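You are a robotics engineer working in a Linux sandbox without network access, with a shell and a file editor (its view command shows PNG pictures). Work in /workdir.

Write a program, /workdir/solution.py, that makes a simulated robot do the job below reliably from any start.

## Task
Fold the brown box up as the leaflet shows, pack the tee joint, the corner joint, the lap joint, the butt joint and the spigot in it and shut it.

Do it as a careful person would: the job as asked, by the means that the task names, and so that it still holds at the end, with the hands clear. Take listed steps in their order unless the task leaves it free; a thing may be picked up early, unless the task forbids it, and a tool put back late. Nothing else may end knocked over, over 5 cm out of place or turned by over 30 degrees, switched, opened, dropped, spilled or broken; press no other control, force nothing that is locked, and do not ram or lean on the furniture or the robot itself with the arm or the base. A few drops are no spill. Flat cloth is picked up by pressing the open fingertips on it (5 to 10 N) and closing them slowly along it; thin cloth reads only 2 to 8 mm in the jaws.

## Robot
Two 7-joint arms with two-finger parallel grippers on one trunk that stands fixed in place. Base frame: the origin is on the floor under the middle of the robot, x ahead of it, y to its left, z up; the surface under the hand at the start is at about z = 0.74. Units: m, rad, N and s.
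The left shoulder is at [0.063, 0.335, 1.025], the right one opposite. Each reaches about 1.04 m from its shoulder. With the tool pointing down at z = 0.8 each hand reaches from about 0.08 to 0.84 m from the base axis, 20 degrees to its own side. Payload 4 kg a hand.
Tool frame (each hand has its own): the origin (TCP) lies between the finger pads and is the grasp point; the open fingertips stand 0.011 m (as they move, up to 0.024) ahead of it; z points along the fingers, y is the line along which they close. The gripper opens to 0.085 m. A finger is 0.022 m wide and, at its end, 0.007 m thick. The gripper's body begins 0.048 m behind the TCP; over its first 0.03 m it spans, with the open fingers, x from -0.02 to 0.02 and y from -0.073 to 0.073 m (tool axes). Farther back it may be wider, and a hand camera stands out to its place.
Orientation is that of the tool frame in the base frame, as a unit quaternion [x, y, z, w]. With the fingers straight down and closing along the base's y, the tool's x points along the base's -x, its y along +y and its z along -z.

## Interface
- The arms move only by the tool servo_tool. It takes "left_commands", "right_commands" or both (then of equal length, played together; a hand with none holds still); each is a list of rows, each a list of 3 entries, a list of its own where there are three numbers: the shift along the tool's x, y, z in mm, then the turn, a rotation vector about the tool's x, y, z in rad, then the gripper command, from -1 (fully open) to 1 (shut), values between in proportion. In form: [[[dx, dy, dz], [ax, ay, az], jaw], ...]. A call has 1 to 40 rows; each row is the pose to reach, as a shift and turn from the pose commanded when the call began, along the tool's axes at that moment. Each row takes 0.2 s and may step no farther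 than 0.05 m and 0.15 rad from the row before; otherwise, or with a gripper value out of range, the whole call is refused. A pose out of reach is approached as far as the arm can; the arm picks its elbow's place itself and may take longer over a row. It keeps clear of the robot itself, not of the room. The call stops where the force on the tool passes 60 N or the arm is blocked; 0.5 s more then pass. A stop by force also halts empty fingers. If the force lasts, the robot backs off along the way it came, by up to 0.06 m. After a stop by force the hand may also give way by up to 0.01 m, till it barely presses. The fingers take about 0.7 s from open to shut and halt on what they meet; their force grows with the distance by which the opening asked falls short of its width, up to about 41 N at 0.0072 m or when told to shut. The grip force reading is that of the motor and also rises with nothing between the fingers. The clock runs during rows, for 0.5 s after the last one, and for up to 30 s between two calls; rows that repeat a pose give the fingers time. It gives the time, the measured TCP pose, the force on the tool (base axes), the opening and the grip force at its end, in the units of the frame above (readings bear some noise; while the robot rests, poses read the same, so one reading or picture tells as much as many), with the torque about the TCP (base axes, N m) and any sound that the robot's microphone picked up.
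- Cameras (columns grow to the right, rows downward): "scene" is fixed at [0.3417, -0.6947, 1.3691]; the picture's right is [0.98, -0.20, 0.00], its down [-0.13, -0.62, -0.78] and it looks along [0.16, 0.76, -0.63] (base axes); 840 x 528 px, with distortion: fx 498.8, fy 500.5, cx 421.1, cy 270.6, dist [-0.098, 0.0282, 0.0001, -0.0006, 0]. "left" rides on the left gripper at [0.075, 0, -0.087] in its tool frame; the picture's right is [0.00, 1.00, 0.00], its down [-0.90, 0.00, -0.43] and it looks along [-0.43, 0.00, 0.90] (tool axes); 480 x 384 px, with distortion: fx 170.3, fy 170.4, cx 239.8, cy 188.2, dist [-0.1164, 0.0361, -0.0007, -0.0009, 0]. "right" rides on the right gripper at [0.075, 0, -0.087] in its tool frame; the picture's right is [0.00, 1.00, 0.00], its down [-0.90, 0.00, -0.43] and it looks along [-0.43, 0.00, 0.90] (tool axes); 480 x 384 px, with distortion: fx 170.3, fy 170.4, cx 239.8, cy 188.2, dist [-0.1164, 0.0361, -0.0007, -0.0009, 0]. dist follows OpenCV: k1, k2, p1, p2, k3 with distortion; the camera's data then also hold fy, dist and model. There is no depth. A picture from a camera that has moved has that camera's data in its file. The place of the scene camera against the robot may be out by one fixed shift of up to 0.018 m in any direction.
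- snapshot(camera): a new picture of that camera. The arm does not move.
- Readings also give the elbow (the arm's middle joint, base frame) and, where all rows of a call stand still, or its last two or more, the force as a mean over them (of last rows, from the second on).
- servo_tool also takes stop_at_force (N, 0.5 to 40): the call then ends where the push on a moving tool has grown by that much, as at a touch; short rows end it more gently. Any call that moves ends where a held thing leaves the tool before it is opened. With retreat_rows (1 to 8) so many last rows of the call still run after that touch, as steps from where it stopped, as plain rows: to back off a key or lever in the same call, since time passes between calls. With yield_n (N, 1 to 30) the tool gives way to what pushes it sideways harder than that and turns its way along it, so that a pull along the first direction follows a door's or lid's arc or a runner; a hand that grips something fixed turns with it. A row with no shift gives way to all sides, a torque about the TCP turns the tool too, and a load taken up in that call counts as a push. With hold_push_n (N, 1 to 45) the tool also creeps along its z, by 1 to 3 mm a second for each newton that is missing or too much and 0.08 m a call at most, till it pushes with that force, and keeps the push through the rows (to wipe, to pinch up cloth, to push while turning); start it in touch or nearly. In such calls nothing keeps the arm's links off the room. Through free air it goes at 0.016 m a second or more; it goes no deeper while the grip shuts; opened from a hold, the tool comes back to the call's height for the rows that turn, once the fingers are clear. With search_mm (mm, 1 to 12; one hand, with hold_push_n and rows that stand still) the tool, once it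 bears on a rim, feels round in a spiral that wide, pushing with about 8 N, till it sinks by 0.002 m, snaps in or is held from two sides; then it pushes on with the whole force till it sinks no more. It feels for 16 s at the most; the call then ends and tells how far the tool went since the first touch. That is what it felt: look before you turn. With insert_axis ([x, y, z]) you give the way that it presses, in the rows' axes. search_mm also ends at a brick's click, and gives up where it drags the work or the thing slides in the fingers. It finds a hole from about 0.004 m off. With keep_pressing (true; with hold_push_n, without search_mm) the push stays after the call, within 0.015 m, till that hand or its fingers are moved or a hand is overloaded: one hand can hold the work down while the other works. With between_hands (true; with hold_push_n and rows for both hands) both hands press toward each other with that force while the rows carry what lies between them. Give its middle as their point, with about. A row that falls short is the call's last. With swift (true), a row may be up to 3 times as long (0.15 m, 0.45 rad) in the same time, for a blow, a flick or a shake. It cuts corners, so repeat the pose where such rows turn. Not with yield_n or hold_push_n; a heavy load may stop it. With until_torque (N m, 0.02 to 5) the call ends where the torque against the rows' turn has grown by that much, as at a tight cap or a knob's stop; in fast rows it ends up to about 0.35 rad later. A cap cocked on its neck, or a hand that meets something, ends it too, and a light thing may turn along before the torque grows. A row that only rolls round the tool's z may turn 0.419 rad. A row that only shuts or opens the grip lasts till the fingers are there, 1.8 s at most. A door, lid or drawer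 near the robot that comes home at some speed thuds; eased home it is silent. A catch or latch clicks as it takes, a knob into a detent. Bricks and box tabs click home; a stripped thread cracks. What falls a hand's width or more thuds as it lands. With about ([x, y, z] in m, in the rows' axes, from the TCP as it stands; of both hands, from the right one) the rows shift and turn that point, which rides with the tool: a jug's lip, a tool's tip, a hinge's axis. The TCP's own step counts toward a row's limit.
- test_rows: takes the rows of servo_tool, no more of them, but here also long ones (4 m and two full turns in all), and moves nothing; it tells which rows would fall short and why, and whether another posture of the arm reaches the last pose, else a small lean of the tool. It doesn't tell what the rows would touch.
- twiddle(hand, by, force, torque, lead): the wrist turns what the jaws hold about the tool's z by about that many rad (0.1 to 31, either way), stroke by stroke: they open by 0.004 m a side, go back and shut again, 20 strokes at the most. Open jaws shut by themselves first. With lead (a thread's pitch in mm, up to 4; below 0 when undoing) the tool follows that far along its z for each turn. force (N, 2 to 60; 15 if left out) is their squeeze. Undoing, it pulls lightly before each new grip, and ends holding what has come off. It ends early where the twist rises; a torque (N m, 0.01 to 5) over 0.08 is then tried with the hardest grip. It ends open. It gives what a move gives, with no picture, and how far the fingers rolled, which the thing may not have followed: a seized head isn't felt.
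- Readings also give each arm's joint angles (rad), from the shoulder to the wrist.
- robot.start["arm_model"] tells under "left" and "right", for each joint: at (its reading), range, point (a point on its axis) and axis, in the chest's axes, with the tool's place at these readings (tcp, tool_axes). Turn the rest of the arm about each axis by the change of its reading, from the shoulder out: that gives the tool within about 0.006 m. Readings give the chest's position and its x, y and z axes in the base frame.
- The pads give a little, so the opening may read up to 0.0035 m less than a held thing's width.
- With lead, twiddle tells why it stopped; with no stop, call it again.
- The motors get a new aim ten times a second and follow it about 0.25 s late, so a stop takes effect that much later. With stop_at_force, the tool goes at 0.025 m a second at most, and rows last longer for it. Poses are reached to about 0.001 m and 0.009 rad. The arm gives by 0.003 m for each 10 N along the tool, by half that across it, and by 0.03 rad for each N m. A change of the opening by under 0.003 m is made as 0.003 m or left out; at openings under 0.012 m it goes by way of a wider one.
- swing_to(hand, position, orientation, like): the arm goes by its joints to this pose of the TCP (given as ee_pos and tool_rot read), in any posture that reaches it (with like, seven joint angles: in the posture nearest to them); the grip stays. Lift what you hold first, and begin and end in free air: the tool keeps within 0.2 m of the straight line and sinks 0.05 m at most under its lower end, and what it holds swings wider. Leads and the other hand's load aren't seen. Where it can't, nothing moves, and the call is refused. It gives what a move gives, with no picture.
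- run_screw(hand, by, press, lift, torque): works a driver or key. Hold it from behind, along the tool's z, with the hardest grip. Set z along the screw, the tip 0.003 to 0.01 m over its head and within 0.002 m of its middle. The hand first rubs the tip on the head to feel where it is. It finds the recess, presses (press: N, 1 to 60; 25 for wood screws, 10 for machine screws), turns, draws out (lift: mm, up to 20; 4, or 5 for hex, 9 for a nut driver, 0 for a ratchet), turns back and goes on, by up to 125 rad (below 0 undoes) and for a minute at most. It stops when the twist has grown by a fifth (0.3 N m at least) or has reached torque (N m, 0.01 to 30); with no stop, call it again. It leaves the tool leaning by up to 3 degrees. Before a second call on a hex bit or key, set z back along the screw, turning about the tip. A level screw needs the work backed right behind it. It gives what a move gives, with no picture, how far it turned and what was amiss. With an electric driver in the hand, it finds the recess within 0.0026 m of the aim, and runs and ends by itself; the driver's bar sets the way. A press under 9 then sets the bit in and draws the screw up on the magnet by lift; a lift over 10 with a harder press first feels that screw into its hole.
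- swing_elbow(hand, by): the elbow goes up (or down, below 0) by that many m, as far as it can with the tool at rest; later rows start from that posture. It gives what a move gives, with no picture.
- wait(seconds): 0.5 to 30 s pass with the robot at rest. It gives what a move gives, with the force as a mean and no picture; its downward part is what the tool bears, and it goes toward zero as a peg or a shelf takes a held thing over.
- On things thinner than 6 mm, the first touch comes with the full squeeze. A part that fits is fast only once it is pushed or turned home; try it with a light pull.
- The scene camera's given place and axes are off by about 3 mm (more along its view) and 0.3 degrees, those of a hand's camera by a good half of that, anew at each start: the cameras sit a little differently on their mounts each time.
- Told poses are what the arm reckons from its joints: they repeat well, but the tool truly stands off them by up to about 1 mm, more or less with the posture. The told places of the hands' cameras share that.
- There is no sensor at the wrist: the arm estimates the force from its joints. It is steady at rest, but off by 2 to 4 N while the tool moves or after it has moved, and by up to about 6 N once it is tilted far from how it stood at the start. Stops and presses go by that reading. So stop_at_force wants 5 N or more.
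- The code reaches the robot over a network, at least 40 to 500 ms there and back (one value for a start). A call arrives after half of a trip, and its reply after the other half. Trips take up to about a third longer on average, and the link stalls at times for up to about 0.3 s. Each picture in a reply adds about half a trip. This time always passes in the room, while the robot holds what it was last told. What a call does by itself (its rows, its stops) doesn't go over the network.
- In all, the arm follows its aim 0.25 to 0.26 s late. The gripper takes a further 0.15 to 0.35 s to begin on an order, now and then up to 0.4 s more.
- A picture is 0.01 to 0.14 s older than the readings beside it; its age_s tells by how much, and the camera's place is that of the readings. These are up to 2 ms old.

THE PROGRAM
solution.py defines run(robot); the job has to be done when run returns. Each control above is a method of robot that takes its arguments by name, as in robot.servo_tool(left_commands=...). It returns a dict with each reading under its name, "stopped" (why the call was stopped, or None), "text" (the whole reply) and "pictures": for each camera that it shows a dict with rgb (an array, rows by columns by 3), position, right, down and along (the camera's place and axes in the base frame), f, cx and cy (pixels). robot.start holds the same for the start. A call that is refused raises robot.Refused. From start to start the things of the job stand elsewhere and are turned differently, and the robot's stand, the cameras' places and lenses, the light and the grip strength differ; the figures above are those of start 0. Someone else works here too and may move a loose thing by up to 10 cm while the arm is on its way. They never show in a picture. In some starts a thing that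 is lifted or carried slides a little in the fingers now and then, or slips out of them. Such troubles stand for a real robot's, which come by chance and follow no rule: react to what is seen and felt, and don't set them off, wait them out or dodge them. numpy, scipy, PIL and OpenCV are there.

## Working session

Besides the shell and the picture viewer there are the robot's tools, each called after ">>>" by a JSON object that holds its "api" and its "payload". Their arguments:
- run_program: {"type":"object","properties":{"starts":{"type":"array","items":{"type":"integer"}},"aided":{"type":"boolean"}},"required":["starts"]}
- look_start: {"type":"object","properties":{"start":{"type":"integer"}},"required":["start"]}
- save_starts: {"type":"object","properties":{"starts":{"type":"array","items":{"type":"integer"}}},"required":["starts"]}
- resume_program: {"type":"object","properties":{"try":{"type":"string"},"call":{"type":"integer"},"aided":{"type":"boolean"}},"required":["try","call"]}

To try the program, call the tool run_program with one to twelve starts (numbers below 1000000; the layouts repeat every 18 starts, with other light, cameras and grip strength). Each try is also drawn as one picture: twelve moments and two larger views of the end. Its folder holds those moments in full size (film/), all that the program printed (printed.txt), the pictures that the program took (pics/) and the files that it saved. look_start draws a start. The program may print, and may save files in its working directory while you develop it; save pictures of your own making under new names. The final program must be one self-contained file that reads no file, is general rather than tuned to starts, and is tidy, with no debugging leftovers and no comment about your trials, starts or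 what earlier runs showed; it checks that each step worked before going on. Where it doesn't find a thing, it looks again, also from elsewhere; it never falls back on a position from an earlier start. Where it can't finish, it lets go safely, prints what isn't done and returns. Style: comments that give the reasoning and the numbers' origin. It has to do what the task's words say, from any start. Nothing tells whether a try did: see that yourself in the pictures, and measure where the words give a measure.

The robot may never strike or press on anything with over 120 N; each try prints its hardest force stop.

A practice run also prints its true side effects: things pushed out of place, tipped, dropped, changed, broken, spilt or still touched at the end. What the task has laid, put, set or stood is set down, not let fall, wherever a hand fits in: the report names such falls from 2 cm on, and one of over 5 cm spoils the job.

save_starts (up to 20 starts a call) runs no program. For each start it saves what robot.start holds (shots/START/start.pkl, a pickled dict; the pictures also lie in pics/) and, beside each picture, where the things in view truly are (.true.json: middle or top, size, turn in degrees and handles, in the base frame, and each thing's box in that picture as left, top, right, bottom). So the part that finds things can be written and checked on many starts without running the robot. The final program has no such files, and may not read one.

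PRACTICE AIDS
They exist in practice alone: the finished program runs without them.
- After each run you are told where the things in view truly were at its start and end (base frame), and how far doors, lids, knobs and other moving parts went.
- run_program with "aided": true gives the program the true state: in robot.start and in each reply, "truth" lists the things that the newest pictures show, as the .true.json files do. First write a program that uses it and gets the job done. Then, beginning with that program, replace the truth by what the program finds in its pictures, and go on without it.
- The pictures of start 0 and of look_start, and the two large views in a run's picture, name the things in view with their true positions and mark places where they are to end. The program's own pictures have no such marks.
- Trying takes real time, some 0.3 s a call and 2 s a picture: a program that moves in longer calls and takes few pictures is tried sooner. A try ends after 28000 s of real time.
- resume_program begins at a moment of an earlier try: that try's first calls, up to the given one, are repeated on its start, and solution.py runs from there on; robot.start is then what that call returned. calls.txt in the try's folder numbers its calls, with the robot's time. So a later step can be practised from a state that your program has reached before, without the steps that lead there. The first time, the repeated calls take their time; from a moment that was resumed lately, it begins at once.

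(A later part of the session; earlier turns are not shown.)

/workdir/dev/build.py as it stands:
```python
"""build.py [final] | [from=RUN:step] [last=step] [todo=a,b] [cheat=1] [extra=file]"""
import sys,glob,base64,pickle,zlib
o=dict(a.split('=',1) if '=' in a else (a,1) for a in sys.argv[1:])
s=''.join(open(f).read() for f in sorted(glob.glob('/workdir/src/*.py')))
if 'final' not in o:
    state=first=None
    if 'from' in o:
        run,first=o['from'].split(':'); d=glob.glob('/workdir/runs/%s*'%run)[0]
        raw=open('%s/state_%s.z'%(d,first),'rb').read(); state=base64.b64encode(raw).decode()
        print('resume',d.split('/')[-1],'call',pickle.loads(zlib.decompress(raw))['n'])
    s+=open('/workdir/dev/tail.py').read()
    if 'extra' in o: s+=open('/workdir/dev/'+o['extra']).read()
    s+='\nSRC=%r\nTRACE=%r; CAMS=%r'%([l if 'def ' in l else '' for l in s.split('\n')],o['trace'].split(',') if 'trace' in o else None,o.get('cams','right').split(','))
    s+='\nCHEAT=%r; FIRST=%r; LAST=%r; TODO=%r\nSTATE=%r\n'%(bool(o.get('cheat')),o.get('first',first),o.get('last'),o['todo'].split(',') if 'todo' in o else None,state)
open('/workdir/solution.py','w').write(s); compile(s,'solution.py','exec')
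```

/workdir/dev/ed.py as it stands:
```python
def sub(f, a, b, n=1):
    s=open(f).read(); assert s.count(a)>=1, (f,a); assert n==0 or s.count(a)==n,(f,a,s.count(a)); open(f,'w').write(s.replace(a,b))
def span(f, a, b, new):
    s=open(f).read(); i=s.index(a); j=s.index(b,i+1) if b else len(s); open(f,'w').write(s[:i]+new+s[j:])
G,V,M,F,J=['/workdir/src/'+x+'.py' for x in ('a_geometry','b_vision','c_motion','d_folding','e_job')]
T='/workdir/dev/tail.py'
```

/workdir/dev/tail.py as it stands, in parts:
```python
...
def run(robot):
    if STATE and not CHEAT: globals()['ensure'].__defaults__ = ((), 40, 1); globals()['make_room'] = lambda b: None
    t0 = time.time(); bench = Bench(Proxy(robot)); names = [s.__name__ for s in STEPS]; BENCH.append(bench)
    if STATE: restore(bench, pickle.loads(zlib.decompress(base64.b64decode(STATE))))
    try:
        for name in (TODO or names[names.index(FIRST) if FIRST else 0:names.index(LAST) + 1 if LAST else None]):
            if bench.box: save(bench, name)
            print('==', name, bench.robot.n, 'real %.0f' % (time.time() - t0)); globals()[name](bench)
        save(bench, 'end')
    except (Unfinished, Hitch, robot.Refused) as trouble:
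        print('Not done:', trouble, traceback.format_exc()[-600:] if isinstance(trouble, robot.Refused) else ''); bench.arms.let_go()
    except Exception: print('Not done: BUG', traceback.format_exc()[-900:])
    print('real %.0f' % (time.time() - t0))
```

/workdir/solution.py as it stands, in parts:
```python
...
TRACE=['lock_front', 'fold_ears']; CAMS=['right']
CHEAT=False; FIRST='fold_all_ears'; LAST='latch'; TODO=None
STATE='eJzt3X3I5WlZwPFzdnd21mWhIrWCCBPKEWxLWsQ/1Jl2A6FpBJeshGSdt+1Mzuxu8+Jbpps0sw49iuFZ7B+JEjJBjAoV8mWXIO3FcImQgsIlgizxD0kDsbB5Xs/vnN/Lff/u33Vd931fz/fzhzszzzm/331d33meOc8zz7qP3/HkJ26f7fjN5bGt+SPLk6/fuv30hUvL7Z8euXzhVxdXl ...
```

View /tmp/a.png

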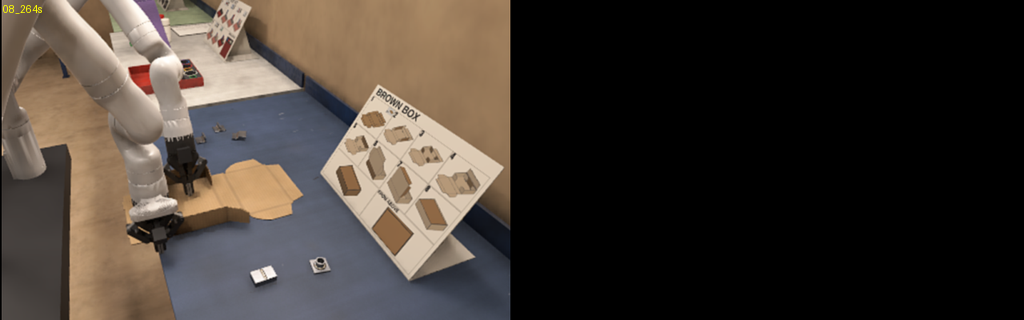

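```bash
cd /workdir; python3 - <<'E'
exec(open('/workdir/dev/ed.py').read())
sub(T,"if STATE and not CHEAT: globals","if TRACE: globals")
E
python3 dev/build.py from=056_start122:latch last=latch trace=lock_front cams=right
```

```text
resume 056_start122 call 116
```

>>> {"api": "resume_program", "payload": {"try": "056_start122", "call": 116, "aided": true}}

```text
start 122: the program ran to its end; ended at 386 s after 50 calls; force stops 0; side effects: none; picture: runs/062_start122/film.png
truly, at the start (base frame, m): brown box middle [0.578, -0.008, 0.741], turned -173.0 degrees; tee joint middle [0.452, 0.393, 0.75], turned 24.0 degrees; brown box inside top [0.578, -0.01, 0.743], turned -173.0 degrees; corner joint middle [0.422, 0.314, 0.75], turned -174.0 degrees; lap joint middle [0.671, 0.33, 0.748], turned 171.0 degrees; butt joint middle [0.648, -0.369, 0.747], turned 52.0 degrees; spigot middle [0.438, -0.251, 0.75], turned -126.0 degrees; brown box right lid wing middle [0.487, -0.21, 0.741], turned to 0.0 degrees (shut 90.0, open 0.0); brown box right back ear middle [0.465, -0.118, 0.741], turned to 0.0 degrees (shut 90.0, open 0.0); brown box lid middle [0.601, -0.193, 0.741], turned to 0.0 degrees (shut 90.0, open 0.0); brown box inner wall middle [0.559, 0.141, 0.741], turned to -0.0 degrees (shut 90.0, open 0.0); brown box back wall middle [0.59, -0.103, 0.741], turned to -0.0 degrees (shut 90.0, open 0.0); brown box wall top middle [0.562, 0.114, 0.741], turned to -0.0 degrees (shut 90.0, open 0.0); brown box lid flap middle [0.612, -0.278, 0.741], turned to 0.0 degrees (shut 90.0, open 0.0); brown box right front ear middle [0.441, 0.073, 0.741], turned to -0.0 degrees (shut 90.0, open 0.0); brown box front wall middle [0.566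, 0.087, 0.741], turned to -0.0 degrees (shut 90.0, open 0.0)
truly, at the end (base frame, m): brown box middle [0.445, 0.003, 0.742], turned -90.0 degrees; tee joint middle [0.452, 0.393, 0.75], turned 24.0 degrees; brown box inside top [0.447, 0.003, 0.743], turned -90.0 degrees; corner joint middle [0.422, 0.314, 0.75], turned -174.0 degrees; lap joint middle [0.671, 0.33, 0.748], turned 171.0 degrees; butt joint middle [0.648, -0.369, 0.747], turned 52.0 degrees; spigot middle [0.404, -0.282, 0.75], turned -126.0 degrees; brown box left side middle [0.446, 0.104, 0.766], turned to 91.5 degrees (shut 90.0, open 0.0); brown box right side middle [0.445, -0.098, 0.766], turned to 91.5 degrees (shut 90.0, open 0.0); brown box left back ear middle [0.514, 0.076, 0.765], turned to 89.5 degrees (shut 90.0, open 0.0); brown box right back ear middle [0.513, -0.072, 0.765], turned to 90.3 degrees (shut 90.0, open 0.0); brown box wall top middle [0.377, 0.003, 0.789], turned to 93.3 degrees (shut 90.0, open 0.0); brown box inner wall middle [0.381, 0.003, 0.766], turned to 85.9 degrees (shut 90.0, open 0.0); brown box front wall middle [0.374, 0.003, 0.766], turned to 89.4 degrees (shut 90.0, open 0.0); brown box back wall middle [0.541, 0.002, 0.742], turned to -0.2 degrees (shut 90.0, open 0.0); brown box right lid wing middle [0.634, -0.113, 0.742], turned to 0.1 degrees (shut 90.0, open 0.0)
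truly, parts that move: brown box right lid wing turns from 90 (shut) to 0 (open) degrees: 0 at the start, 0 to 0.1 on the way, 0.1 at the end; brown box right back ear turns from 90 (shut) to 0 (open) degrees: 0 at the start, -60.2 to 172 on the way, 90.3 at the end; brown box lid turns from 90 (shut) to 0 (open) degrees: 0 at the start, 0 to 0.6 on the way, 0 at the end; brown box inner wall turns from 90 (shut) to 0 (open) degrees: -0 at the start, -0.3 to 135.1 on the way, 85.9 at the end; brown box back wall turns from 90 (shut) to 0 (open) degrees: -0 at the start, -0.2 to 0.2 on the way, -0.2 at the end; brown box wall top turns from 90 (shut) to 0 (open) degrees: -0 at the start, -1.6 to 95.1 on the way, 93.3 at the end; brown box lid flap turns from 90 (shut) to 0 (open) degrees: 0 at the start, 0 to 0 on the way, 0 at the end; brown box right front ear turns from 90 (shut) to 0 (open) degrees: -0 at the start, -60.3 to 172 on the way, 89.6 at the end
```

```bash
cd /workdir; cut -c1-150 runs/062*/log.txt | head -46
```

```text
== latch 116 real 0
 120 lock_front:12 r m[ 0 -2 -1] F[-1 -3 -1] w0.0 l m[ 5  4 15] F[ 2  2 27] w0.0 [449   1   1]  front=90 rim=2 inner=58
 123 lock_front:16 r m[0 0 1] F[-1 -1  5] w0.0 l m[ 5  5 15] F[ 2  2 27] w0.0 [449   1   1]  front=90 rim=7 inner=90
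 125 lock_front:19 r m[0 0 0] F[-1  0  4] w0.0 l m[ 0 -1 -2] F[-1  2  0] w85.1 [449   1   1]  front=90 rim=7 inner=90
 127 lock_front:23 r m[0 3 3] F[2 4 9] w0.0 l m[ 0 -1 -1] F[-1  2  0] w85.1 [449   1   1]  front=88 rim=9 inner=132
 129 lock_front:24 r m[0 1 1] F[0 5 7] w0.0 l m[ 1 -1 -1] F[-1  3  0] w36.3 [450   0  -1]  front=89 rim=8 inner=135
 131 lock_front:26 r m[-1  3 15] F[ 4  1 31] w0.0 l m[ 1 -1 -2] F[-1  3  0] w36.3 [450   0  -1]  front=90 rim=9 inner=134
 133 lock_front:27 r m[-1  4 12] F[ 4  4 27] w0.0 l m[ 1  0 -2] F[0 6 0] w16.8 [447   1   0] tilt front=91 rim=35 inner=131
 135 lock_front:30 r m[-1  5 10] F[ 3  7 22] w0.0 l m[ 1 -3 -2] F[0 1 2] w9.7 [447   2   0] tilt front=91 rim=56 inner=123
 137 lock_front:35 r m[-2  8 19] F[ 4  7 37] w0.0 l m[ 0 -3 -2] F[0 0 1] w9.2 [447   2   0] tilt front=91 rim=59 inner=121
 139 lock_front:35 r m[-2  9 26] F[ 6  4 52] w0.0 l m[ 0 -3 -2] F[-1  1  1] w9.2 [447   2   0] tilt front=90 rim=60 inner=119
 141 lock_front:37 r m[-2  8 25] F[ 6  4 50] w0.0 l m[ 1 -2 -2] F[0 2 1] w15.2 [447   2   0] tilt front=90 rim=70 inner=108
 143 lock_front:30 r m[-2  9 25] F[ 6  5 50] w0.0 l m[ 1 -3 -2] F[-2  0  0] w9.2 [446   2   0]  front=90 rim=70 inner=110
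 145 lock_front:35 r m[-2  9 26] F[ 5  5 51] w0.0 l m[ 1 -2 -2] F[-1  0  1] w9.7 [446   2   0]  front=90 rim=71 inner=110
 147 lock_front:35 r m[-2  9 26] F[ 5  5 53] w0.0 l m[ 1 -2 -2] F[-1  0  1] w9.7 [446   2   0]  front=90 rim=71 inner=109
 149 lock_front:37 r m[-3  9 26] F[ 5  4 54] w0.0 l m[ 1 -2 -1] F[-1  2  0] w14.7 [446   3   0] tilt front=90 rim=73 inner=105
  HEARD 151 click, click
 151 lock_front:30 r m[-3 10 25] F[ 5  6 50] w0.0 l m[ 1 -2 -1] F[-2 -1  1] w9.7 [446   3   0] tilt front=90 rim=87 inner=93
 153 lock_front:35 r m[-3 10 25] F[ 6  5 52] w0.0 l m[ 1 -3 -1] F[-1 -1  1] w9.7 [446   3   0] tilt front=90 rim=89 inner=92
 155 lock_front:35 r m[-3 10 25] F[ 6  5 52] w0.0 l m[ 1 -3 -2] F[-2 -1  1] w9.7 [446   3   0] tilt front=90 rim=91 inner=90
 157 lock_front:37 r m[-3  9 25] F[ 5  5 51] w0.0 l m[ 1 -2 -1] F[-1  1  0] w14.7 [446   3   0] tilt front=90 rim=95 inner=85
 159 lock_front:41 r m[0 0 0] F[0 1 1] w0.0 l m[ 1 -2 -1] F[-1  1  0] w14.7 [445   3   0]  front=89 rim=93 inner=86
 161 lock_front:42 r m[0 0 0] F[0 1 2] w0.0 l m[ 1 -2 -1] F[-1  1  0] w29.7 [445   3   0]  front=89 rim=93 inner=86
  aim off left [-1.1 -1.2 -1.7  0.   0.  -0.1  0. ]
look 166 t=385 [446.6   1.8] -0.4 front=89 n 414 0 | err [ 1.6 -1.2] -0.4  front=89 rim=93 inner=86 rs=92 rbe=90 rfe=90 ls=92 lbe=90 lfe=90
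real 99
```

```bash
cd /workdir; ls; wc -l src/*; cat src/a_geometry.py src/b_vision.py
```

```text
dev
pics
runs
shots
solution.py
src
start0
  180 src/a_geometry.py
  302 src/b_vision.py
  244 src/c_motion.py
  360 src/d_folding.py
  301 src/e_job.py
 1387 total
"""Fold the brown mailer box, pack the five weld samples in it and shut it.

Lengths are in mm and angles in degrees, except at the robot's interface.

The box frame has its origin on the table under the middle of the box's base; y points to the
lid and x to the right. The blank is first turned so that its lid points away from the robot.
Every fold is then a fixed path in that frame, and the hand cameras find the frame anew
and check the result between the folds.

Creased card springs back: a crease stays elastic up to about 14 degrees, and beyond that it
comes to rest at about 0.6 of the angle at which it was held for some seconds. A panel that
has to stand by itself is therefore bent to about 160 degrees and held there.
"""
import math

import cv2
import numpy as np
from scipy.optimize import least_squares, linear_sum_assignment
from scipy.spatial.transform import Rotation

SIDE = {'right': 1, 'left': -1}          # sign of the box's x on each hand's side
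OTHER = {'right': 'left', 'left': 'right'}
REACH = 720         # from the shoulder to the wrist, a little short of the stretched arm


class Hitch(Exception):
    """Something was seen or felt that should not be; the step can be tried again."""


class Unfinished(Exception):
    """A step has failed, and trying it again has not helped."""


def sind(angle):
    return math.sin(math.radians(angle))


def cosd(angle):
    return math.cos(math.radians(angle))


def wrap(angle, period=360):
    return (angle + period / 2) % period - period / 2


def turn(x=0.0, y=0.0, z=0.0):
    """The matrix of a rotation vector given in degrees."""
    return Rotation.from_rotvec(np.radians([x, y, z])).as_matrix()


def from_shoulder(hand, point):
    return np.asarray(point)[:2] - [63, -SIDE[hand] * 335]


def bearing(hand, point):
    x, y = from_shoulder(hand, point)
    return math.degrees(math.atan2(y, x))


def in_reach(hand, point, nearest=255):
    """With the fingers down on the table, the wrist is about level with the shoulder."""
    return nearest < np.linalg.norm(from_shoulder(hand, point)) < REACH - 5


def own_hand(point):
    return 'left' if point[1] > 0 else 'right'


def hand_for(point):
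    return own_hand(point) if in_reach(own_hand(point), point) else OTHER[own_hand(point)]


# --------------------------------------------------------------------------------------
# The blank, as measured in rectified pictures of it
# --------------------------------------------------------------------------------------

CARD = 3.0          # thickness; the hinges lie in the middle of the card
HALF_X = 101.6      # middle of the base to the hinges of the sides
HALF_Y = 71.7       # middle of the base to the hinges of the front and back walls
WALL = 48.0         # height of the walls
EAR_Y = 68.2        # middle of the base to the hinges of the ears
LID_X = 97.0        # middle of the lid to the hinges of its wings
LID = 133.0         # depth of the lid
WING = 40.5         # width of a wing
FLAP = 39.0         # depth of the tuck flap
INNER = 52.0        # top of the front wall to the free edge of the inner wall
TOP = WALL + CARD   # height of the finished box


def make_panels():
    """name: (parent, a point on the hinge, the way from the hinge across the panel, outline)"""
    def both(*half):
        return [*half, *((-x, y) for x, y in reversed(half))]

    top, lid, edge = HALF_Y + WALL, HALF_Y + WALL + LID, HALF_X + WALL
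    rim = top + 6.6
    panels = {
        'base': (None, (0, 0), (0, 1), both((HALF_X, -HALF_Y), (HALF_X, HALF_Y))),
        'front': ('base', (0, -HALF_Y), (0, -1), both((HALF_X, -top), (HALF_X, -HALF_Y))),
        'rim': ('front', (0, -top), (0, -1), both((98, -rim), (98, -top))),
        'inner': ('rim', (0, -rim), (0, -1), both((95.5, -top - INNER), (98, -rim))),
        'back': ('base', (0, HALF_Y), (0, 1), both((HALF_X, HALF_Y), (HALF_X, top))),
        'lid': ('back', (0, top), (0, 1), both((LID_X, top), (LID_X, lid))),
        'flap': ('lid', (0, lid), (0, 1), both((91.5, lid), (80.5, lid + FLAP))),
    }
    for hand, s in SIDE.items():
        def own(*points):
            return [(s * x, y) for x, y in points]

        side = hand + ' side'
        panels[side] = ('base', (s * HALF_X, 0), (s, 0),
                        own((HALF_X, -EAR_Y), (edge, -EAR_Y), (edge, EAR_Y), (HALF_X, EAR_Y)))
        for name, e, end in (('back', 1, 123), ('front', -1, 126.6)):
            panels[f'{hand} {name} ear'] = (side, (0, e * EAR_Y), (0, e), own(
                (104, e * EAR_Y), (148, e * EAR_Y), (148, e * (end - 20)), (138, e * end), (104, e * end)))
        panels[hand + ' wing'] = ('lid', (s * LID_X, 0), (s, 0), own(
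            (LID_X, 122), (108, 128), (117, 137), (127, 150), (LID_X + WING, 171),
            (LID_X + WING, 229), (LID_X, 245.5)))
        panels[hand + ' tab'] = ('inner', (0, -rim), (0, -1), own((39, -175), (73, -175), (73, -160), (39, -160)))
    return panels


PANELS = make_panels()


class Frame:
    """An upright frame on the table; heading is the bearing of its y from the robot's x."""

    def __init__(self, x, y, z, heading):
        self.origin = np.array([x, y, z], float)
        self.heading = heading
        self.axes = turn(z=heading - 90)

    def world(self, points):
        return self.origin + np.asarray(points, float) @ self.axes.T

    def local(self, points):
        return (np.asarray(points, float) - self.origin) @ self.axes

    def shifted(self, x, y, turned=0):
        return Frame(*self.world((x, y, 0)), self.heading + turned)

    def pose(self, hand, at, cam=90, lean=(0, 0), gap=0, touch=(0, 0)):
        """The hand's pose that puts a point of the fingertips at `at`.

        cam is the side on which the hand's camera rides: 0 toward y, 90 outward, -90 inward
        and -180 toward -y. lean tips the wrist toward x and y. gap is the opening. touch is
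        the offset of the touching point from the middle between the tips, along x and y.
        """
        lean = self.axes[:2, :2] @ lean
        offset = turn(-lean[1], lean[0]) @ self.axes @ [*touch, -tip_ahead(gap)]
        return np.array([*(self.world(at) - offset), self.heading - SIDE[hand] * cam, *lean, gap])


def tip_ahead(gap):
    """How far the fingertips stand ahead of the TCP: they ride on links 57.5 long, which
    gives the 11 (open) to 24 (shut) of the gripper's data."""
    return math.sqrt(57.5 ** 2 - (gap / 2 - 5.7) ** 2) - 33.4


def corners(box, folds):
    """Each panel's corners, on both faces, in the base frame, with the hinges at `folds`."""
    placed, found = {None: (box.axes, box.origin)}, {}
    for name, (parent, hinge, across, outline) in PANELS.items():
        axes, origin = placed[parent]
        angle = folds.get(name, 0)
        if angle:
            fold, pivot = turn(across[1] * angle, -across[0] * angle), np.array([*hinge, CARD / 2])
            axes, origin = axes @ fold, origin + axes @ (pivot - fold @ pivot)
        placed[name] = axes, origin
        found[name] = origin + np.array([(x, y, z) for z in (0, CARD) for x, y in outline]) @ axes.T
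    return found


def lid_point(back, lid, along, off=0.0):
    """Box (y, z) of a point `along` the lid from its hinge and `off` it to the outside."""
    slope = back + lid
    return np.array([HALF_Y + WALL * cosd(back) + along * cosd(slope) + off * sind(slope),
                     CARD / 2 + WALL * sind(back) + along * sind(slope) - off * cosd(slope)])


# --------------------------------------------------------------------------------------
# Seeing
# --------------------------------------------------------------------------------------

# On a scale of warmth from the blue table (0) to the brown card (1), bare steel reads about
# 0.42 and the sheen of the lamps on the table up to 0.25.
IS_TABLE, IS_STEEL, IS_CARD = 0.25, 0.42, 0.7


class Camera:
    """What is learnt about one hand camera: its colour cast and the error of its mount."""

    def __init__(self):
        self.table, self.card = None, None      # log(red / blue) of the two
        self.mount = np.zeros(6)                # shift and turn in the camera's own axes


class Picture:
    """A snapshot, freed of lens distortion."""

    def __init__(self, shot, camera):
        self.camera = camera
        self.position = np.array(shot['position'], float) * 1000
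        self.axes = np.array([shot['right'], shot['down'], shot['along']], float).T
        self.f, self.middle = shot['f'], np.array([shot['cx'], shot['cy']])
        lens = np.array([[self.f, 0, shot['cx']], [0, shot.get('fy', self.f), shot['cy']], [0, 0, 1]])
        ideal = np.array([[self.f, 0, shot['cx']], [0, self.f, shot['cy']], [0, 0, 1]])
        rgb = np.asarray(shot['rgb'], np.float32)
        maps = cv2.initUndistortRectifyMap(lens, np.array(shot.get('dist', [0.0] * 5), float), None,
                                           ideal, rgb.shape[1::-1], cv2.CV_32FC1)
        rgb = cv2.remap(cv2.GaussianBlur(rgb, (0, 0), 0.6), *maps, cv2.INTER_LINEAR,
                        borderMode=cv2.BORDER_REPLICATE)
        self.red, self.blue = rgb[..., 0] + 8, rgb[..., 2] + 8      # 8 levels damp the grain in shadows
        self.chroma = np.log(self.red / self.blue)

    def warmth(self):
        """A lamp's glint burns out the colour of steel; the matt table never gets that bright."""
        warmth = (self.chroma - self.camera.table) / (self.camera.card - self.camera.table)
        return np.where(self.red > 250, np.maximum(warmth, IS_STEEL), warmth)

    def place(self):
        mount = self.camera.mount
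        return self.position + self.axes @ mount[:3], self.axes @ turn(*mount[3:])

    def project(self, points):
        """Pixels of points in the base frame; those behind the camera land far outside."""
        position, axes = self.place()
        seen = (points - position) @ axes
        return self.middle + self.f * seen[..., :2] / np.maximum(seen[..., 2:], 5)

    def on_plane(self, pixels, z):
        """Where the rays through pixels meet the level z."""
        position, axes = self.place()
        flat = (np.asarray(pixels, float) - self.middle) / self.f
        rays = np.concatenate([flat, np.ones_like(flat[..., :1])], -1) @ axes.T
        return position + rays * (z - position[2]) / np.minimum(rays[..., 2:], -1e-3)

    def cover(self, solids):
        """The mask of the pixels that convex solids, given by their corners, cover."""
        mask = np.zeros(self.chroma.shape, np.uint8)
        for points in solids:
            hull = cv2.convexHull(np.round(self.project(points) * 8).astype(np.int32))
            cv2.fillConvexPoly(mask, hull, 1, shift=3)
        return mask


def sample(image, pixels):
    """The image's values at pixels (an array of rows x columns x 2); NaN outside it."""
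    pixels = pixels.astype(np.float32)
    return cv2.remap(image.astype(np.float32), pixels[..., 0], pixels[..., 1], cv2.INTER_LINEAR,
                     borderMode=cv2.BORDER_CONSTANT, borderValue=math.nan)


def find_edges(picture, solids, reach):
    """Match the model's outline to steps from card to table, up to `reach` pixels from it.

    A match is: the numbers of the two corners that the outline runs between, the share of
    the way from one to the other, the outward normal, and the pixel of the step. Asking for
    card on one side and table on the other leaves out fingers, samples, floor and shadows.
    """
    ends, shares, normals, pixels, first = [], [], [], [], 0
    position, axes = picture.place()
    for points in solids:
        seen, depth = picture.project(points), (points - position) @ axes[:, 2]
        hull = cv2.convexHull(seen.astype(np.float32), returnPoints=False)[:, 0]
        for a, b in zip(hull, np.roll(hull, -1)):
            run = seen[b] - seen[a]
            length = np.linalg.norm(run)
            if length < 7 or min(depth[a], depth[b]) < 30:
                continue
            for part in np.arange(3, length - 3, 3) / length:
                ends.append((first + a, first + b))
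                shares.append(part * depth[a] / (part * depth[a] + (1 - part) * depth[b]))
                normals.append(np.array([run[1], -run[0]]) / length)
                pixels.append(seen[a] + part * run)
        first += len(points)
    ends, shares = np.array(ends, int).reshape(-1, 2), np.array(shares)
    normals, pixels = np.reshape(normals, (-1, 2)), np.reshape(pixels, (-1, 2))
    if not len(ends):
        return ends, shares, normals, pixels
    offsets = np.arange(-reach - 3, reach + 3.1, 0.5)
    lines = pixels[:, None] + offsets[:, None] * normals[:, None]
    exposed = np.all(sample(picture.cover(solids), lines[:, (offsets >= 2) & (offsets <= 4)]) < 0.5, 1)
    warmth = sample(picture.warmth(), lines)
    # Red less the table's share of blue mixes linearly in a blurred edge, unlike the warmth.
    brown = sample(picture.red - math.exp(picture.camera.table) * picture.blue, lines)
    fall = np.nan_to_num(brown[:, 3:-7] - brown[:, 7:-3])       # over 2 pixels, 3 from the line's ends
    steps = fall[:, 1:-1] * ((warmth[:, :-12] > IS_CARD) & (warmth[:, 12:] < IS_TABLE + 0.1))
    rows, best = np.arange(len(ends)), steps.argmax(1)
    before, peak, after = (fall[rows, best + k] for k in range(3))
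    good = exposed & (steps[rows, best] > 8) & (peak >= before) & (peak > after)
    fine = 0.25 * (before - after) / np.minimum(before - 2 * peak + after, -1e-6)
    pixels = pixels + (offsets[best + 6] + fine)[:, None] * normals
    return ends[good], shares[good], normals[good], pixels[good]


def fit_box(pictures, box, folds, free=(), calibrate=False, reaches=(8, 4, 2)):
    """Fit the box's place, and the hinges named in `free`, to its outline in the pictures.

    With calibrate the cameras' mounts are fitted too, which takes views from all round.
    Returns the frame, the hinge angles and the number of outline points that agree.
    """
    cameras = list({id(p.camera): p.camera for p in pictures}.values()) if calibrate else []
    start = np.array([*box.origin[:2], box.heading, *(folds.get(name, 0) for name in free), *[0] * 6 * len(cameras)])
    # Loose priors keep what no edge shows where it was; the mounts' are the cameras' stated errors.
    spread = np.array([30, 30, 10, *[15] * len(free), *([1, 1, 1, 0.1, 0.1, 0.1] * len(cameras))])

    def model(values):
        for camera, mount in zip(cameras, values[3 + len(free):].reshape(-1, 6)):
            camera.mount = mount
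        return Frame(*values[:2], box.origin[2], values[2]), {**folds, **dict(zip(free, values[3:]))}

    def misses(values):
        points = np.vstack(list(corners(*model(values)).values()))
        across = [((p.project(points[ends[:, 0]] + shares[:, None] * np.diff(points[ends], axis=1)[:, 0])
                    - pixels) * normals).sum(1) for p, (ends, shares, normals, pixels) in zip(pictures, edges)]
        return np.concatenate([*across, (values - start) / spread])

    values = start
    for reach in reaches:
        solids = list(corners(*model(values)).values())
        edges = [find_edges(p, solids, reach) for p in pictures]
        values = least_squares(misses, values, loss='soft_l1', f_scale=reach / 4, x_scale=spread, max_nfev=20).x
    agree = int((abs(misses(values)[:-len(values)]) < 1).sum())
    return *model(values), agree


def bare_share(pictures, box, folds):
    """In how many of a thousand pixels well inside the model's outline the table shows."""
    solids = corners(box, folds).values()
    inside = np.concatenate([p.warmth()[cv2.erode(p.cover(solids), disc(5)) > 0] for p in pictures])
    return round(1000 * np.mean(inside < IS_TABLE))


def hinge_angle(pictures, box, folds, name, angles):
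    """Of these angles for one hinge, the one at which the model covers card and spares table."""
    votes = []
    for p in pictures:
        warmth = p.warmth()
        votes.append(0.5 * (warmth > IS_CARD) - (warmth < IS_TABLE))    # the floor can pass for card

    def score(angle):
        solids = corners(box, {**folds, name: angle}).values()
        return sum((p.cover(solids) * vote).sum() for p, vote in zip(pictures, votes))

    return max(angles, key=score)


class Plan:
    """The table from above, put together from what `solids` do not hide in several pictures."""

    CELL = 2.5
    XS, YS = np.arange(100, 1000, CELL), np.arange(-600, 600, CELL)     # all that the hands reach

    def __init__(self, pictures, z, solids=()):
        self.z = z
        self.points = np.stack([*np.meshgrid(self.XS, self.YS, indexing='ij'),
                                np.full((len(self.XS), len(self.YS)), z + 6)], -1)
        pixels = [p.project(self.points) for p in pictures]
        self.learn_colours(pictures, pixels)
        # Fingers, sheen and tall things hide the table in some views, and steel mirrors it in
        # one or two. The value a third of the way up from the coldest is proof against both.
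        views = np.sort([sample(np.where(p.cover(solids), math.nan, p.warmth()), at)
                         for p, at in zip(pictures, pixels)], axis=0)
        third = np.isfinite(views).sum(0, keepdims=True) // 3
        warmth = np.take_along_axis(views, third, 0)[0]
        self.table, self.card, self.hidden = warmth < IS_TABLE - 0.05, warmth > IS_CARD, np.isnan(warmth)

    def learn_colours(self, pictures, pixels):
        """In front of the robot the commonest cold colour is the table, and the warm one the card."""
        near = (abs(self.points[..., 0] - 550) < 170) & (abs(self.points[..., 1]) < 400)
        for camera in {p.camera for p in pictures if p.camera.table is None}:
            seen = np.concatenate([sample(p.chroma, at)[near]
                                   for p, at in zip(pictures, pixels) if p.camera is camera])
            seen = seen[~np.isnan(seen)]
            middle = np.percentile(seen, [5, 95]).mean()
            camera.table = np.percentile(seen[seen < middle], 35)       # under the sheen
            camera.card = np.median(seen[seen > middle + 0.15])

    def cells(self, points):
        """(column, row) of points in the base frame."""
        return np.round((np.asarray(points)[..., 1::-1] - [self.YS[0], self.XS[0]]) / self.CELL).astype(np.int32)

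    def footprint(self, box, folds, margin=0, below=math.inf):
        """The mask of the cells under the panels that stay `below` a height."""
        mask = np.zeros(self.table.shape, np.uint8)
        for points in corners(box, folds).values():
            if points[:, 2].max() - self.z < below:
                cv2.fillConvexPoly(mask, cv2.convexHull(self.cells(points)), 1)
        return self.grown(mask, margin)

    def grown(self, mask, margin):
        return cv2.distanceTransform(np.uint8(mask == 0), cv2.DIST_L2, 5) * self.CELL <= margin

    def find_box(self, folds, headings):
        """Try the box's outline at every place and heading: card inside it, table around it."""
        pad, half, best = 90, 130, (-1, None)       # in cells: the lid ends 292 mm from the origin
        card, table = (cv2.copyMakeBorder(m.astype(np.float32), *[pad] * 4, cv2.BORDER_CONSTANT)
                       for m in (self.card, self.table))
        for heading in headings:
            middle = Frame(self.XS[half], self.YS[half], self.z, heading)
            inside = self.footprint(middle, folds, below=60)[:2 * half + 1, :2 * half + 1]
            around = self.grown(inside, 15) & ~inside
            score = (cv2.matchTemplate(card, np.float32(inside / inside.sum()), cv2.TM_CCORR)
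                     + cv2.matchTemplate(table, np.float32(around / around.sum()), cv2.TM_CCORR))
            _, top, _, (column, row) = cv2.minMaxLoc(score)
            if top > best[0]:
                best = top, Frame(self.XS[row + half - pad], self.YS[column + half - pad], self.z, heading)
        return best[1] if best[0] > 1.4 else None       # 2 is a perfect match, bare floor gives 1

    def sort_out(self, box, folds):
        """Tell the samples from the fixed things; a sample has free table all round it."""
        own = self.footprint(box, folds, 8)
        steel = ~self.table & ~self.grown(self.card | self.hidden, 4)
        count, labels = cv2.connectedComponents(cv2.morphologyEx(np.uint8(steel), cv2.MORPH_OPEN, disc(4)))
        self.free, self.spots = self.table | own, []
        for patch in (labels == k for k in range(1, count)):
            around = self.grown(patch, 14) & ~self.grown(patch, 6)
            area, middle = patch.sum() * self.CELL ** 2, self.points[patch].mean(0)[:2]
            # The largest sample covers 40 x 48 mm; of the corner joint half may mirror the table.
            if 300 < area < 3200 and self.free[around].mean() > 0.7 and in_reach(own_hand(middle), middle, 0):
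                self.spots.append(middle)
                self.free |= self.grown(patch, 10)
        self.free = cv2.morphologyEx(np.uint8(self.free), cv2.MORPH_CLOSE, disc(9)) > 0       # specks

    def limits(self):
        """The x of the table's near edge, and of the leaflet where it stands behind the box's places."""
        edge = self.XS[np.argmax(self.table[:, abs(self.YS) < 450].mean(1) > 0.4)]
        blocked = ~self.free[:, (self.YS > -180) & (self.YS < 110)].all(1) & (self.XS > edge + 250)
        return edge, self.XS[np.argmax(blocked)] if blocked.any() else self.XS[-1]


def disc(size):
    return cv2.getStructuringElement(cv2.MORPH_ELLIPSE, (size, size))


class Sample:
    """A weld sample as it lies. Its seam runs along the x of `frame` and is `width` long."""

    def __init__(self, frame, width, length, tube):
        self.frame, self.width, self.length, self.tube = frame, width, length, tube


class Patch:
    """A square of one picture, rectified to 1 mm at the height of the samples' plates.

    For the box's floor, `known` is the mask of the samples that were there before.
    """

    def __init__(self, picture, frame, half, known=None):
        self.frame, self.half = frame, half
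        x, y = np.meshgrid(*[np.arange(-half, half + 1.0)] * 2)
        pixels = picture.project(frame.world(np.stack([x, y, np.full_like(x, 8)], -1)))
        warmth = cv2.GaussianBlur(np.nan_to_num(sample(picture.warmth(), pixels)), (0, 0), 1)
        self.light = np.nan_to_num(sample(np.log(picture.red + picture.blue), pixels))
        # Weld beads are as warm as card but narrower, and card's blurred rim passes for steel.
        card = cv2.morphologyEx(np.uint8(warmth > IS_CARD), cv2.MORPH_OPEN, disc(11))
        sheen = np.minimum(cv2.GaussianBlur(cv2.morphologyEx(warmth, cv2.MORPH_OPEN, np.ones((47, 47))), (0, 0), 8), 0.2)
        if known is None:
            steel = (warmth > (sheen + IS_STEEL) / 2) & (card == 0)
        else:
            steel = (abs(x) < HALF_X - 2) & (abs(y) < HALF_Y - 2) & (card == 0) & (cv2.dilate(known, disc(7)) == 0)
        self.steel = cv2.morphologyEx(np.uint8(steel), cv2.MORPH_OPEN, disc(13))

    def samples(self):
        """Those that lie wholly in the square, nearest to its middle first."""
        found = []
        for outline in cv2.findContours(self.steel, cv2.RETR_EXTERNAL, cv2.CHAIN_APPROX_NONE)[0]:
            middle, sizes, angle = cv2.minAreaRect(outline)
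            if outline.min() == 0 or outline.max() == 2 * self.half or cv2.contourArea(outline) < 450:
                continue
            # The seam shows as lines along one side of the rectangle; the spigot's is a ring.
            upright = cv2.warpAffine(self.light, cv2.getRotationMatrix2D(middle, angle, 1), self.light.shape)
            inside = cv2.getRectSubPix(upright, tuple(max(int(size) - 10, 5) for size in sizes), middle)
            along, across = (np.abs(np.gradient(inside, axis=axis)).mean() for axis in (1, 0))
            if along > across:
                along, across, sizes, angle = across, along, sizes[::-1], angle + 90
            x, y, _ = self.frame.world([*(np.array(middle) - self.half), 0])
            frame = Frame(x, y, self.frame.origin[2], self.frame.heading + angle)
            found.append(Sample(frame, *sizes, tube=across < 1.2 * along and min(sizes) > 33))
        return sorted(found, key=lambda s: np.linalg.norm(s.frame.origin - self.frame.origin))
```

```bash
cd /workdir; cat src/c_motion.py
```

```text
# --------------------------------------------------------------------------------------
# Moving
# --------------------------------------------------------------------------------------

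# A pose is the array [x, y, z, yaw, lean toward x, lean toward y, gap] of the TCP in the
# base frame. Such poses can be blended, and a yaw keeps count of the wrist's turns.

def tool_axes(pose):
    return turn(-pose[5], pose[4]) @ turn(z=pose[3]) @ np.diag([1.0, -1, -1])


def moved(pose, x=0.0, y=0.0, z=0.0):
    return pose + [x, y, z, 0, 0, 0, 0]


def with_gap(pose, gap):
    return np.array([*pose[:6], gap])


class Arms:
    """Moves the two hands along lists of poses and keeps their latest readings."""

    STIFFNESS = 2.1     # N for each mm that a hand is told to go below what it bears on

    def __init__(self, robot):
        self.robot, self.reply, self.clicks = robot, robot.start, 0
        self.table = 740.0
        self.aim = {}

    def take(self, reply):
        self.reply = reply
        self.clicks += str(reply.get('heard', '')).count('click')

    def go_home(self):
        """Put each arm in the one posture whose joints have room for all the folds."""
        for hand in (*SIDE, *SIDE):     # an arm that was in the other's way has gone by the second round
            if hand not in self.aim:
                home = np.array([430, -SIDE[hand] * 220, self.table + 260, SIDE[hand] * 90, 0, 0, self.width(hand)])
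                try:
                    self.take(self.robot.swing_to(
                        hand=hand, position=(home[:3] / 1000).tolist(),
                        orientation=Rotation.from_matrix(tool_axes(home)).as_quat().tolist(),
                        like=[-0.2, 0.55, -0.85, 1.5, 0.42, 1.3, 0.9]))
                except self.robot.Refused:
                    continue
                if not self.reply['stopped']:
                    self.aim[hand] = home
        if len(self.aim) < 2:
            raise Unfinished('the arms cannot get to their working posture')

    def width(self, hand):
        return self.reply[hand + '_gripper_width'] * 1000

    def force(self, hand):
        return np.array(self.reply[hand + '_contact_force'])

    def pose(self, hand):
        """The measured pose, with the gap that was asked for."""
        axes = Rotation.from_quat(self.reply[hand + '_tool_rot']).as_matrix()
        up, aim = -axes[:, 2], self.aim[hand]
        lean = up[:2] * math.degrees(math.acos(min(up[2], 1))) / max(math.hypot(*up[:2]), 1e-9)
        x, y, _ = turn(-lean[1], lean[0]).T @ axes[:, 0]
        yaw = aim[3] + wrap(math.degrees(math.atan2(y, x)) - aim[3])
        return np.array([*np.array(self.reply[hand + '_ee_pos']) * 1000, yaw, *lean, aim[6]])

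    def miss(self, hand):
        """How far what the hand touches keeps it from its aim; finer than the force reading."""
        return (self.pose(hand) - self.aim[hand])[:3]

    def divide(self, hand, way, step):
        """Poses no more than `step` mm and 8 degrees apart, to keep within a row's limits."""
        poses = []
        for start, end in zip([self.aim[hand], *way], way):
            change = end - start
            count = math.ceil(max(np.linalg.norm(change[:3]) / step, np.linalg.norm(change[3:6]) / 8, 1) - 1e-6)
            poses += [with_gap(start + change * k / count, end[6]) for k in range(1, count + 1)]
        return poses

    def row(self, hand, pose):
        axes = tool_axes(self.aim[hand])
        return [(axes.T @ (pose - self.aim[hand])[:3]).tolist(),
                Rotation.from_matrix(axes.T @ tool_axes(pose)).as_rotvec().tolist(),
                float(np.clip(1 - 2 * pose[6] / 85, -1, 1))]

    def go(self, ways, step=45, touch=None, carrying=None):
        """Follow a list of poses with each hand named; `step` mm take 0.2 s.

        With `touch` (N) the move ends at a touch, and tells whether it did. `carrying` names
        a hand whose load must stay in it. Any other stop is a Hitch.
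        """
        ways = {hand: self.divide(hand, way, step) for hand, way in ways.items()}
        for _ in range(12):         # far more calls than the longest move takes
            count = min(max(map(len, ways.values())), 40)
            if not count:
                return False
            meant = {hand: (ways.get(hand) or [self.aim[hand]]) for hand in SIDE}
            meant = {hand: way + way[-1:] * (count - len(way)) for hand, way in meant.items()}
            rows = {hand + '_commands': [self.row(hand, pose) for pose in meant[hand][:count]] for hand in ways}
            self.take(self.robot.servo_tool(**rows, **({'stop_at_force': touch} if touch else {})))
            stop = self.reply['stopped']
            for hand in SIDE:
                # A stop drops the aims of both hands: the robot goes on from where it got to.
                self.aim[hand] = meant[hand][count - 1]
                if stop or any(key.startswith(hand + ' hand out of reach') for key in self.reply):
                    if not stop and np.linalg.norm(self.miss(hand)) > 15:
                        self.aim[hand] = self.pose(hand)
                        raise Hitch(f'the {hand} hand cannot reach its aim')
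                    self.aim[hand] = self.pose(hand)
            if carrying and self.width(carrying) < 10:
                raise Hitch('the sample has slipped out')
            if not stop:
                ways = {hand: way[count:] for hand, way in ways.items()}
            elif 'held thing' in stop:      # card that shifts at a finger sets this stop off too
                row = int(stop.split()[3])
                ways = {hand: self.divide(hand, way[row - 1:], 45) for hand, way in meant.items()}
            elif touch:
                return True
            else:
                raise Hitch(stop)
        raise Hitch('the move keeps stopping')

    def above(self, hand, pose, height):
        """The pose raised to a height, and drawn in if the wrist (310 behind the TCP) would be out of reach."""
        pose = moved(pose, z=max(self.table + height - pose[2], 0))
        wrist = pose[:3] - 310 * tool_axes(pose)[:, 2]
        away = from_shoulder(hand, wrist)
        most = math.sqrt(REACH ** 2 - (wrist[2] - 1025) ** 2)
        return moved(pose, *(away * min(most / np.linalg.norm(away) - 1, 0)))

    def travel(self, goals, height=110):
        """Straight up to a height that clears what lies between, over, and straight down."""
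        self.go({hand: [self.above(hand, self.aim[hand], height), self.above(hand, goal, height), goal]
                 for hand, goal in goals.items()})

    def pressing(self, hand, pose, depth):
        """The aim with which a hand at `pose` bears straight down. Loaded from below, the
        arm also gives outward, by 0.4 of the depth."""
        away = from_shoulder(hand, pose)
        return moved(pose, *(-0.4 * depth * away / np.linalg.norm(away)), -depth)

    def wait(self, seconds):
        if seconds:
            self.take(self.robot.wait(seconds=seconds))

    def correct_aims(self):
        """With both hands in free air, drop any error that stops have left in the aims."""
        for hand in SIDE:
            if np.abs(self.pose(hand) - self.aim[hand]).max() > 1.5:
                self.aim[hand] = self.pose(hand)

    def let_go(self):
        """Set down a sample, ease any grip, and draw both hands back along their fingers."""
        for hand in self.aim:
            width, pose = self.width(hand), self.pose(hand)
            try:
                if pose[6] == 0 and width > 17:
                    self.go({hand: [moved(pose, z=self.table + tip_ahead(width) - pose[2])]}, touch=8)
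                    pose = self.pose(hand)
                if width > max(pose[6], 2):
                    pose = with_gap(pose, width + 10)
                clear = moved(pose, *(-50 * tool_axes(pose)[:, 2]))
                self.go({hand: [pose] * 5 + [clear, self.above(hand, clear, 240)]}, step=20)
            except Hitch as hitch:
                print(f'The {hand} hand is not clear: {hitch}')


class Bench:
    """The arms, and what their cameras have shown of the table and the box."""

    def __init__(self, robot):
        self.robot, self.arms = robot, Arms(robot)
        self.cameras = {hand: Camera() for hand in SIDE}
        self.plan, self.edge, self.leaflet = None, None, None
        self.box, self.folds = None, {}

    def picture(self, hand):
        return Picture(self.robot.snapshot(camera=hand)['pictures'][hand], self.cameras[hand])

    def look_round(self, ahead):
        """Four views from each hand. The fingers hide a third of each, so the hands turn between them."""
        room, pictures = Frame(0, 0, self.arms.table, 0), []
        for cam, x, y, lean in ((-180, 430, 180, 0), (-90, 450, 200, 0), (0, 470, 150, -20), (90, 480, 110, 0)):
            self.arms.travel({hand: room.pose(hand, (s * y, x + ahead, 280), cam, (0, lean), 85)
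                              for hand, s in SIDE.items()}, 240)
            pictures += [self.picture(hand) for hand in SIDE]
        return pictures

    def survey(self, search=False):
        """Find the samples and the free room on the table; with search, the box too."""
        first = self.box is None
        # Once its walls stand, the box looks much the same from both ends.
        headings = range(-44, 45, 4) if self.folds else range(-180, 180, 4)
        for ahead in (0, 50, -40):
            pictures = self.look_round(ahead)
            box = Plan(pictures, self.arms.table).find_box(self.folds, headings) if first or search else self.box
            if box:
                break
        else:
            raise Unfinished('the brown box is not to be seen')
        if first:
            self.feel_table(box)
            box = Frame(*box.origin[:2], self.arms.table, box.heading)
        self.box = fit_box(pictures, box, self.folds, calibrate=first)[0]
        self.plan = Plan(pictures, self.arms.table, corners(self.box, self.folds).values())
        self.plan.sort_out(self.box, self.folds)
        if first:
            self.edge, self.leaflet = self.plan.limits()

    def feel_table(self, box):
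        """The fingertips must get within a millimetre of the table, so feel for its height."""
        middle = Frame(*box.world((0, 60, 0)), 0)
        hand = 'left' if middle.origin[1] > 0 else 'right'
        self.arms.travel({hand: middle.pose(hand, (0, 0, 25)),
                          OTHER[hand]: middle.pose(OTHER[hand], (-SIDE[hand] * 220, 0, 280), gap=85)}, 240)
        if not self.arms.go({hand: [middle.pose(hand, (0, 0, -20))]}, touch=8):
            raise Unfinished('the table is not where it should be')
        self.arms.go({hand: [moved(self.arms.aim[hand], z=-3)] * 3})
        self.arms.table = self.arms.pose(hand)[2] - tip_ahead(0) - CARD

    def look(self, *hinges, y=40):
        """Find the box anew from both sides, level with its y, and measure these hinges."""
        for again in (False, True, True):
            if again:
                self.survey(search=True)
            middle = Frame(*self.box.world((0, y, 0)), 0)
            self.arms.travel({hand: middle.pose(hand, (s * 130, 0, 190), 90, (s * 20, 0), 85)
                              for hand, s in SIDE.items()}, 200)
            self.arms.wait(0.5)     # a picture may be older than its pose: let the hands come to rest
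            self.arms.correct_aims()
            pictures = [self.picture(hand) for hand in SIDE]
            box, folds, agree, bare = self.measure(pictures, hinges)
            if agree > 60 and bare < 25:      # a true fit has 100 to 300 points on its side
                self.box, self.folds = box, folds
                return
        raise Unfinished('the box does not look as it should')

    def measure(self, pictures, hinges):
        folds = dict(self.folds)
        for name in hinges:
            folds[name] = hinge_angle(pictures, self.box, folds, name, range(0, 125, 6))
        box, folds, agree = fit_box(pictures, self.box, folds, hinges)
        return box, folds, agree, bare_share(pictures, box, folds)
```

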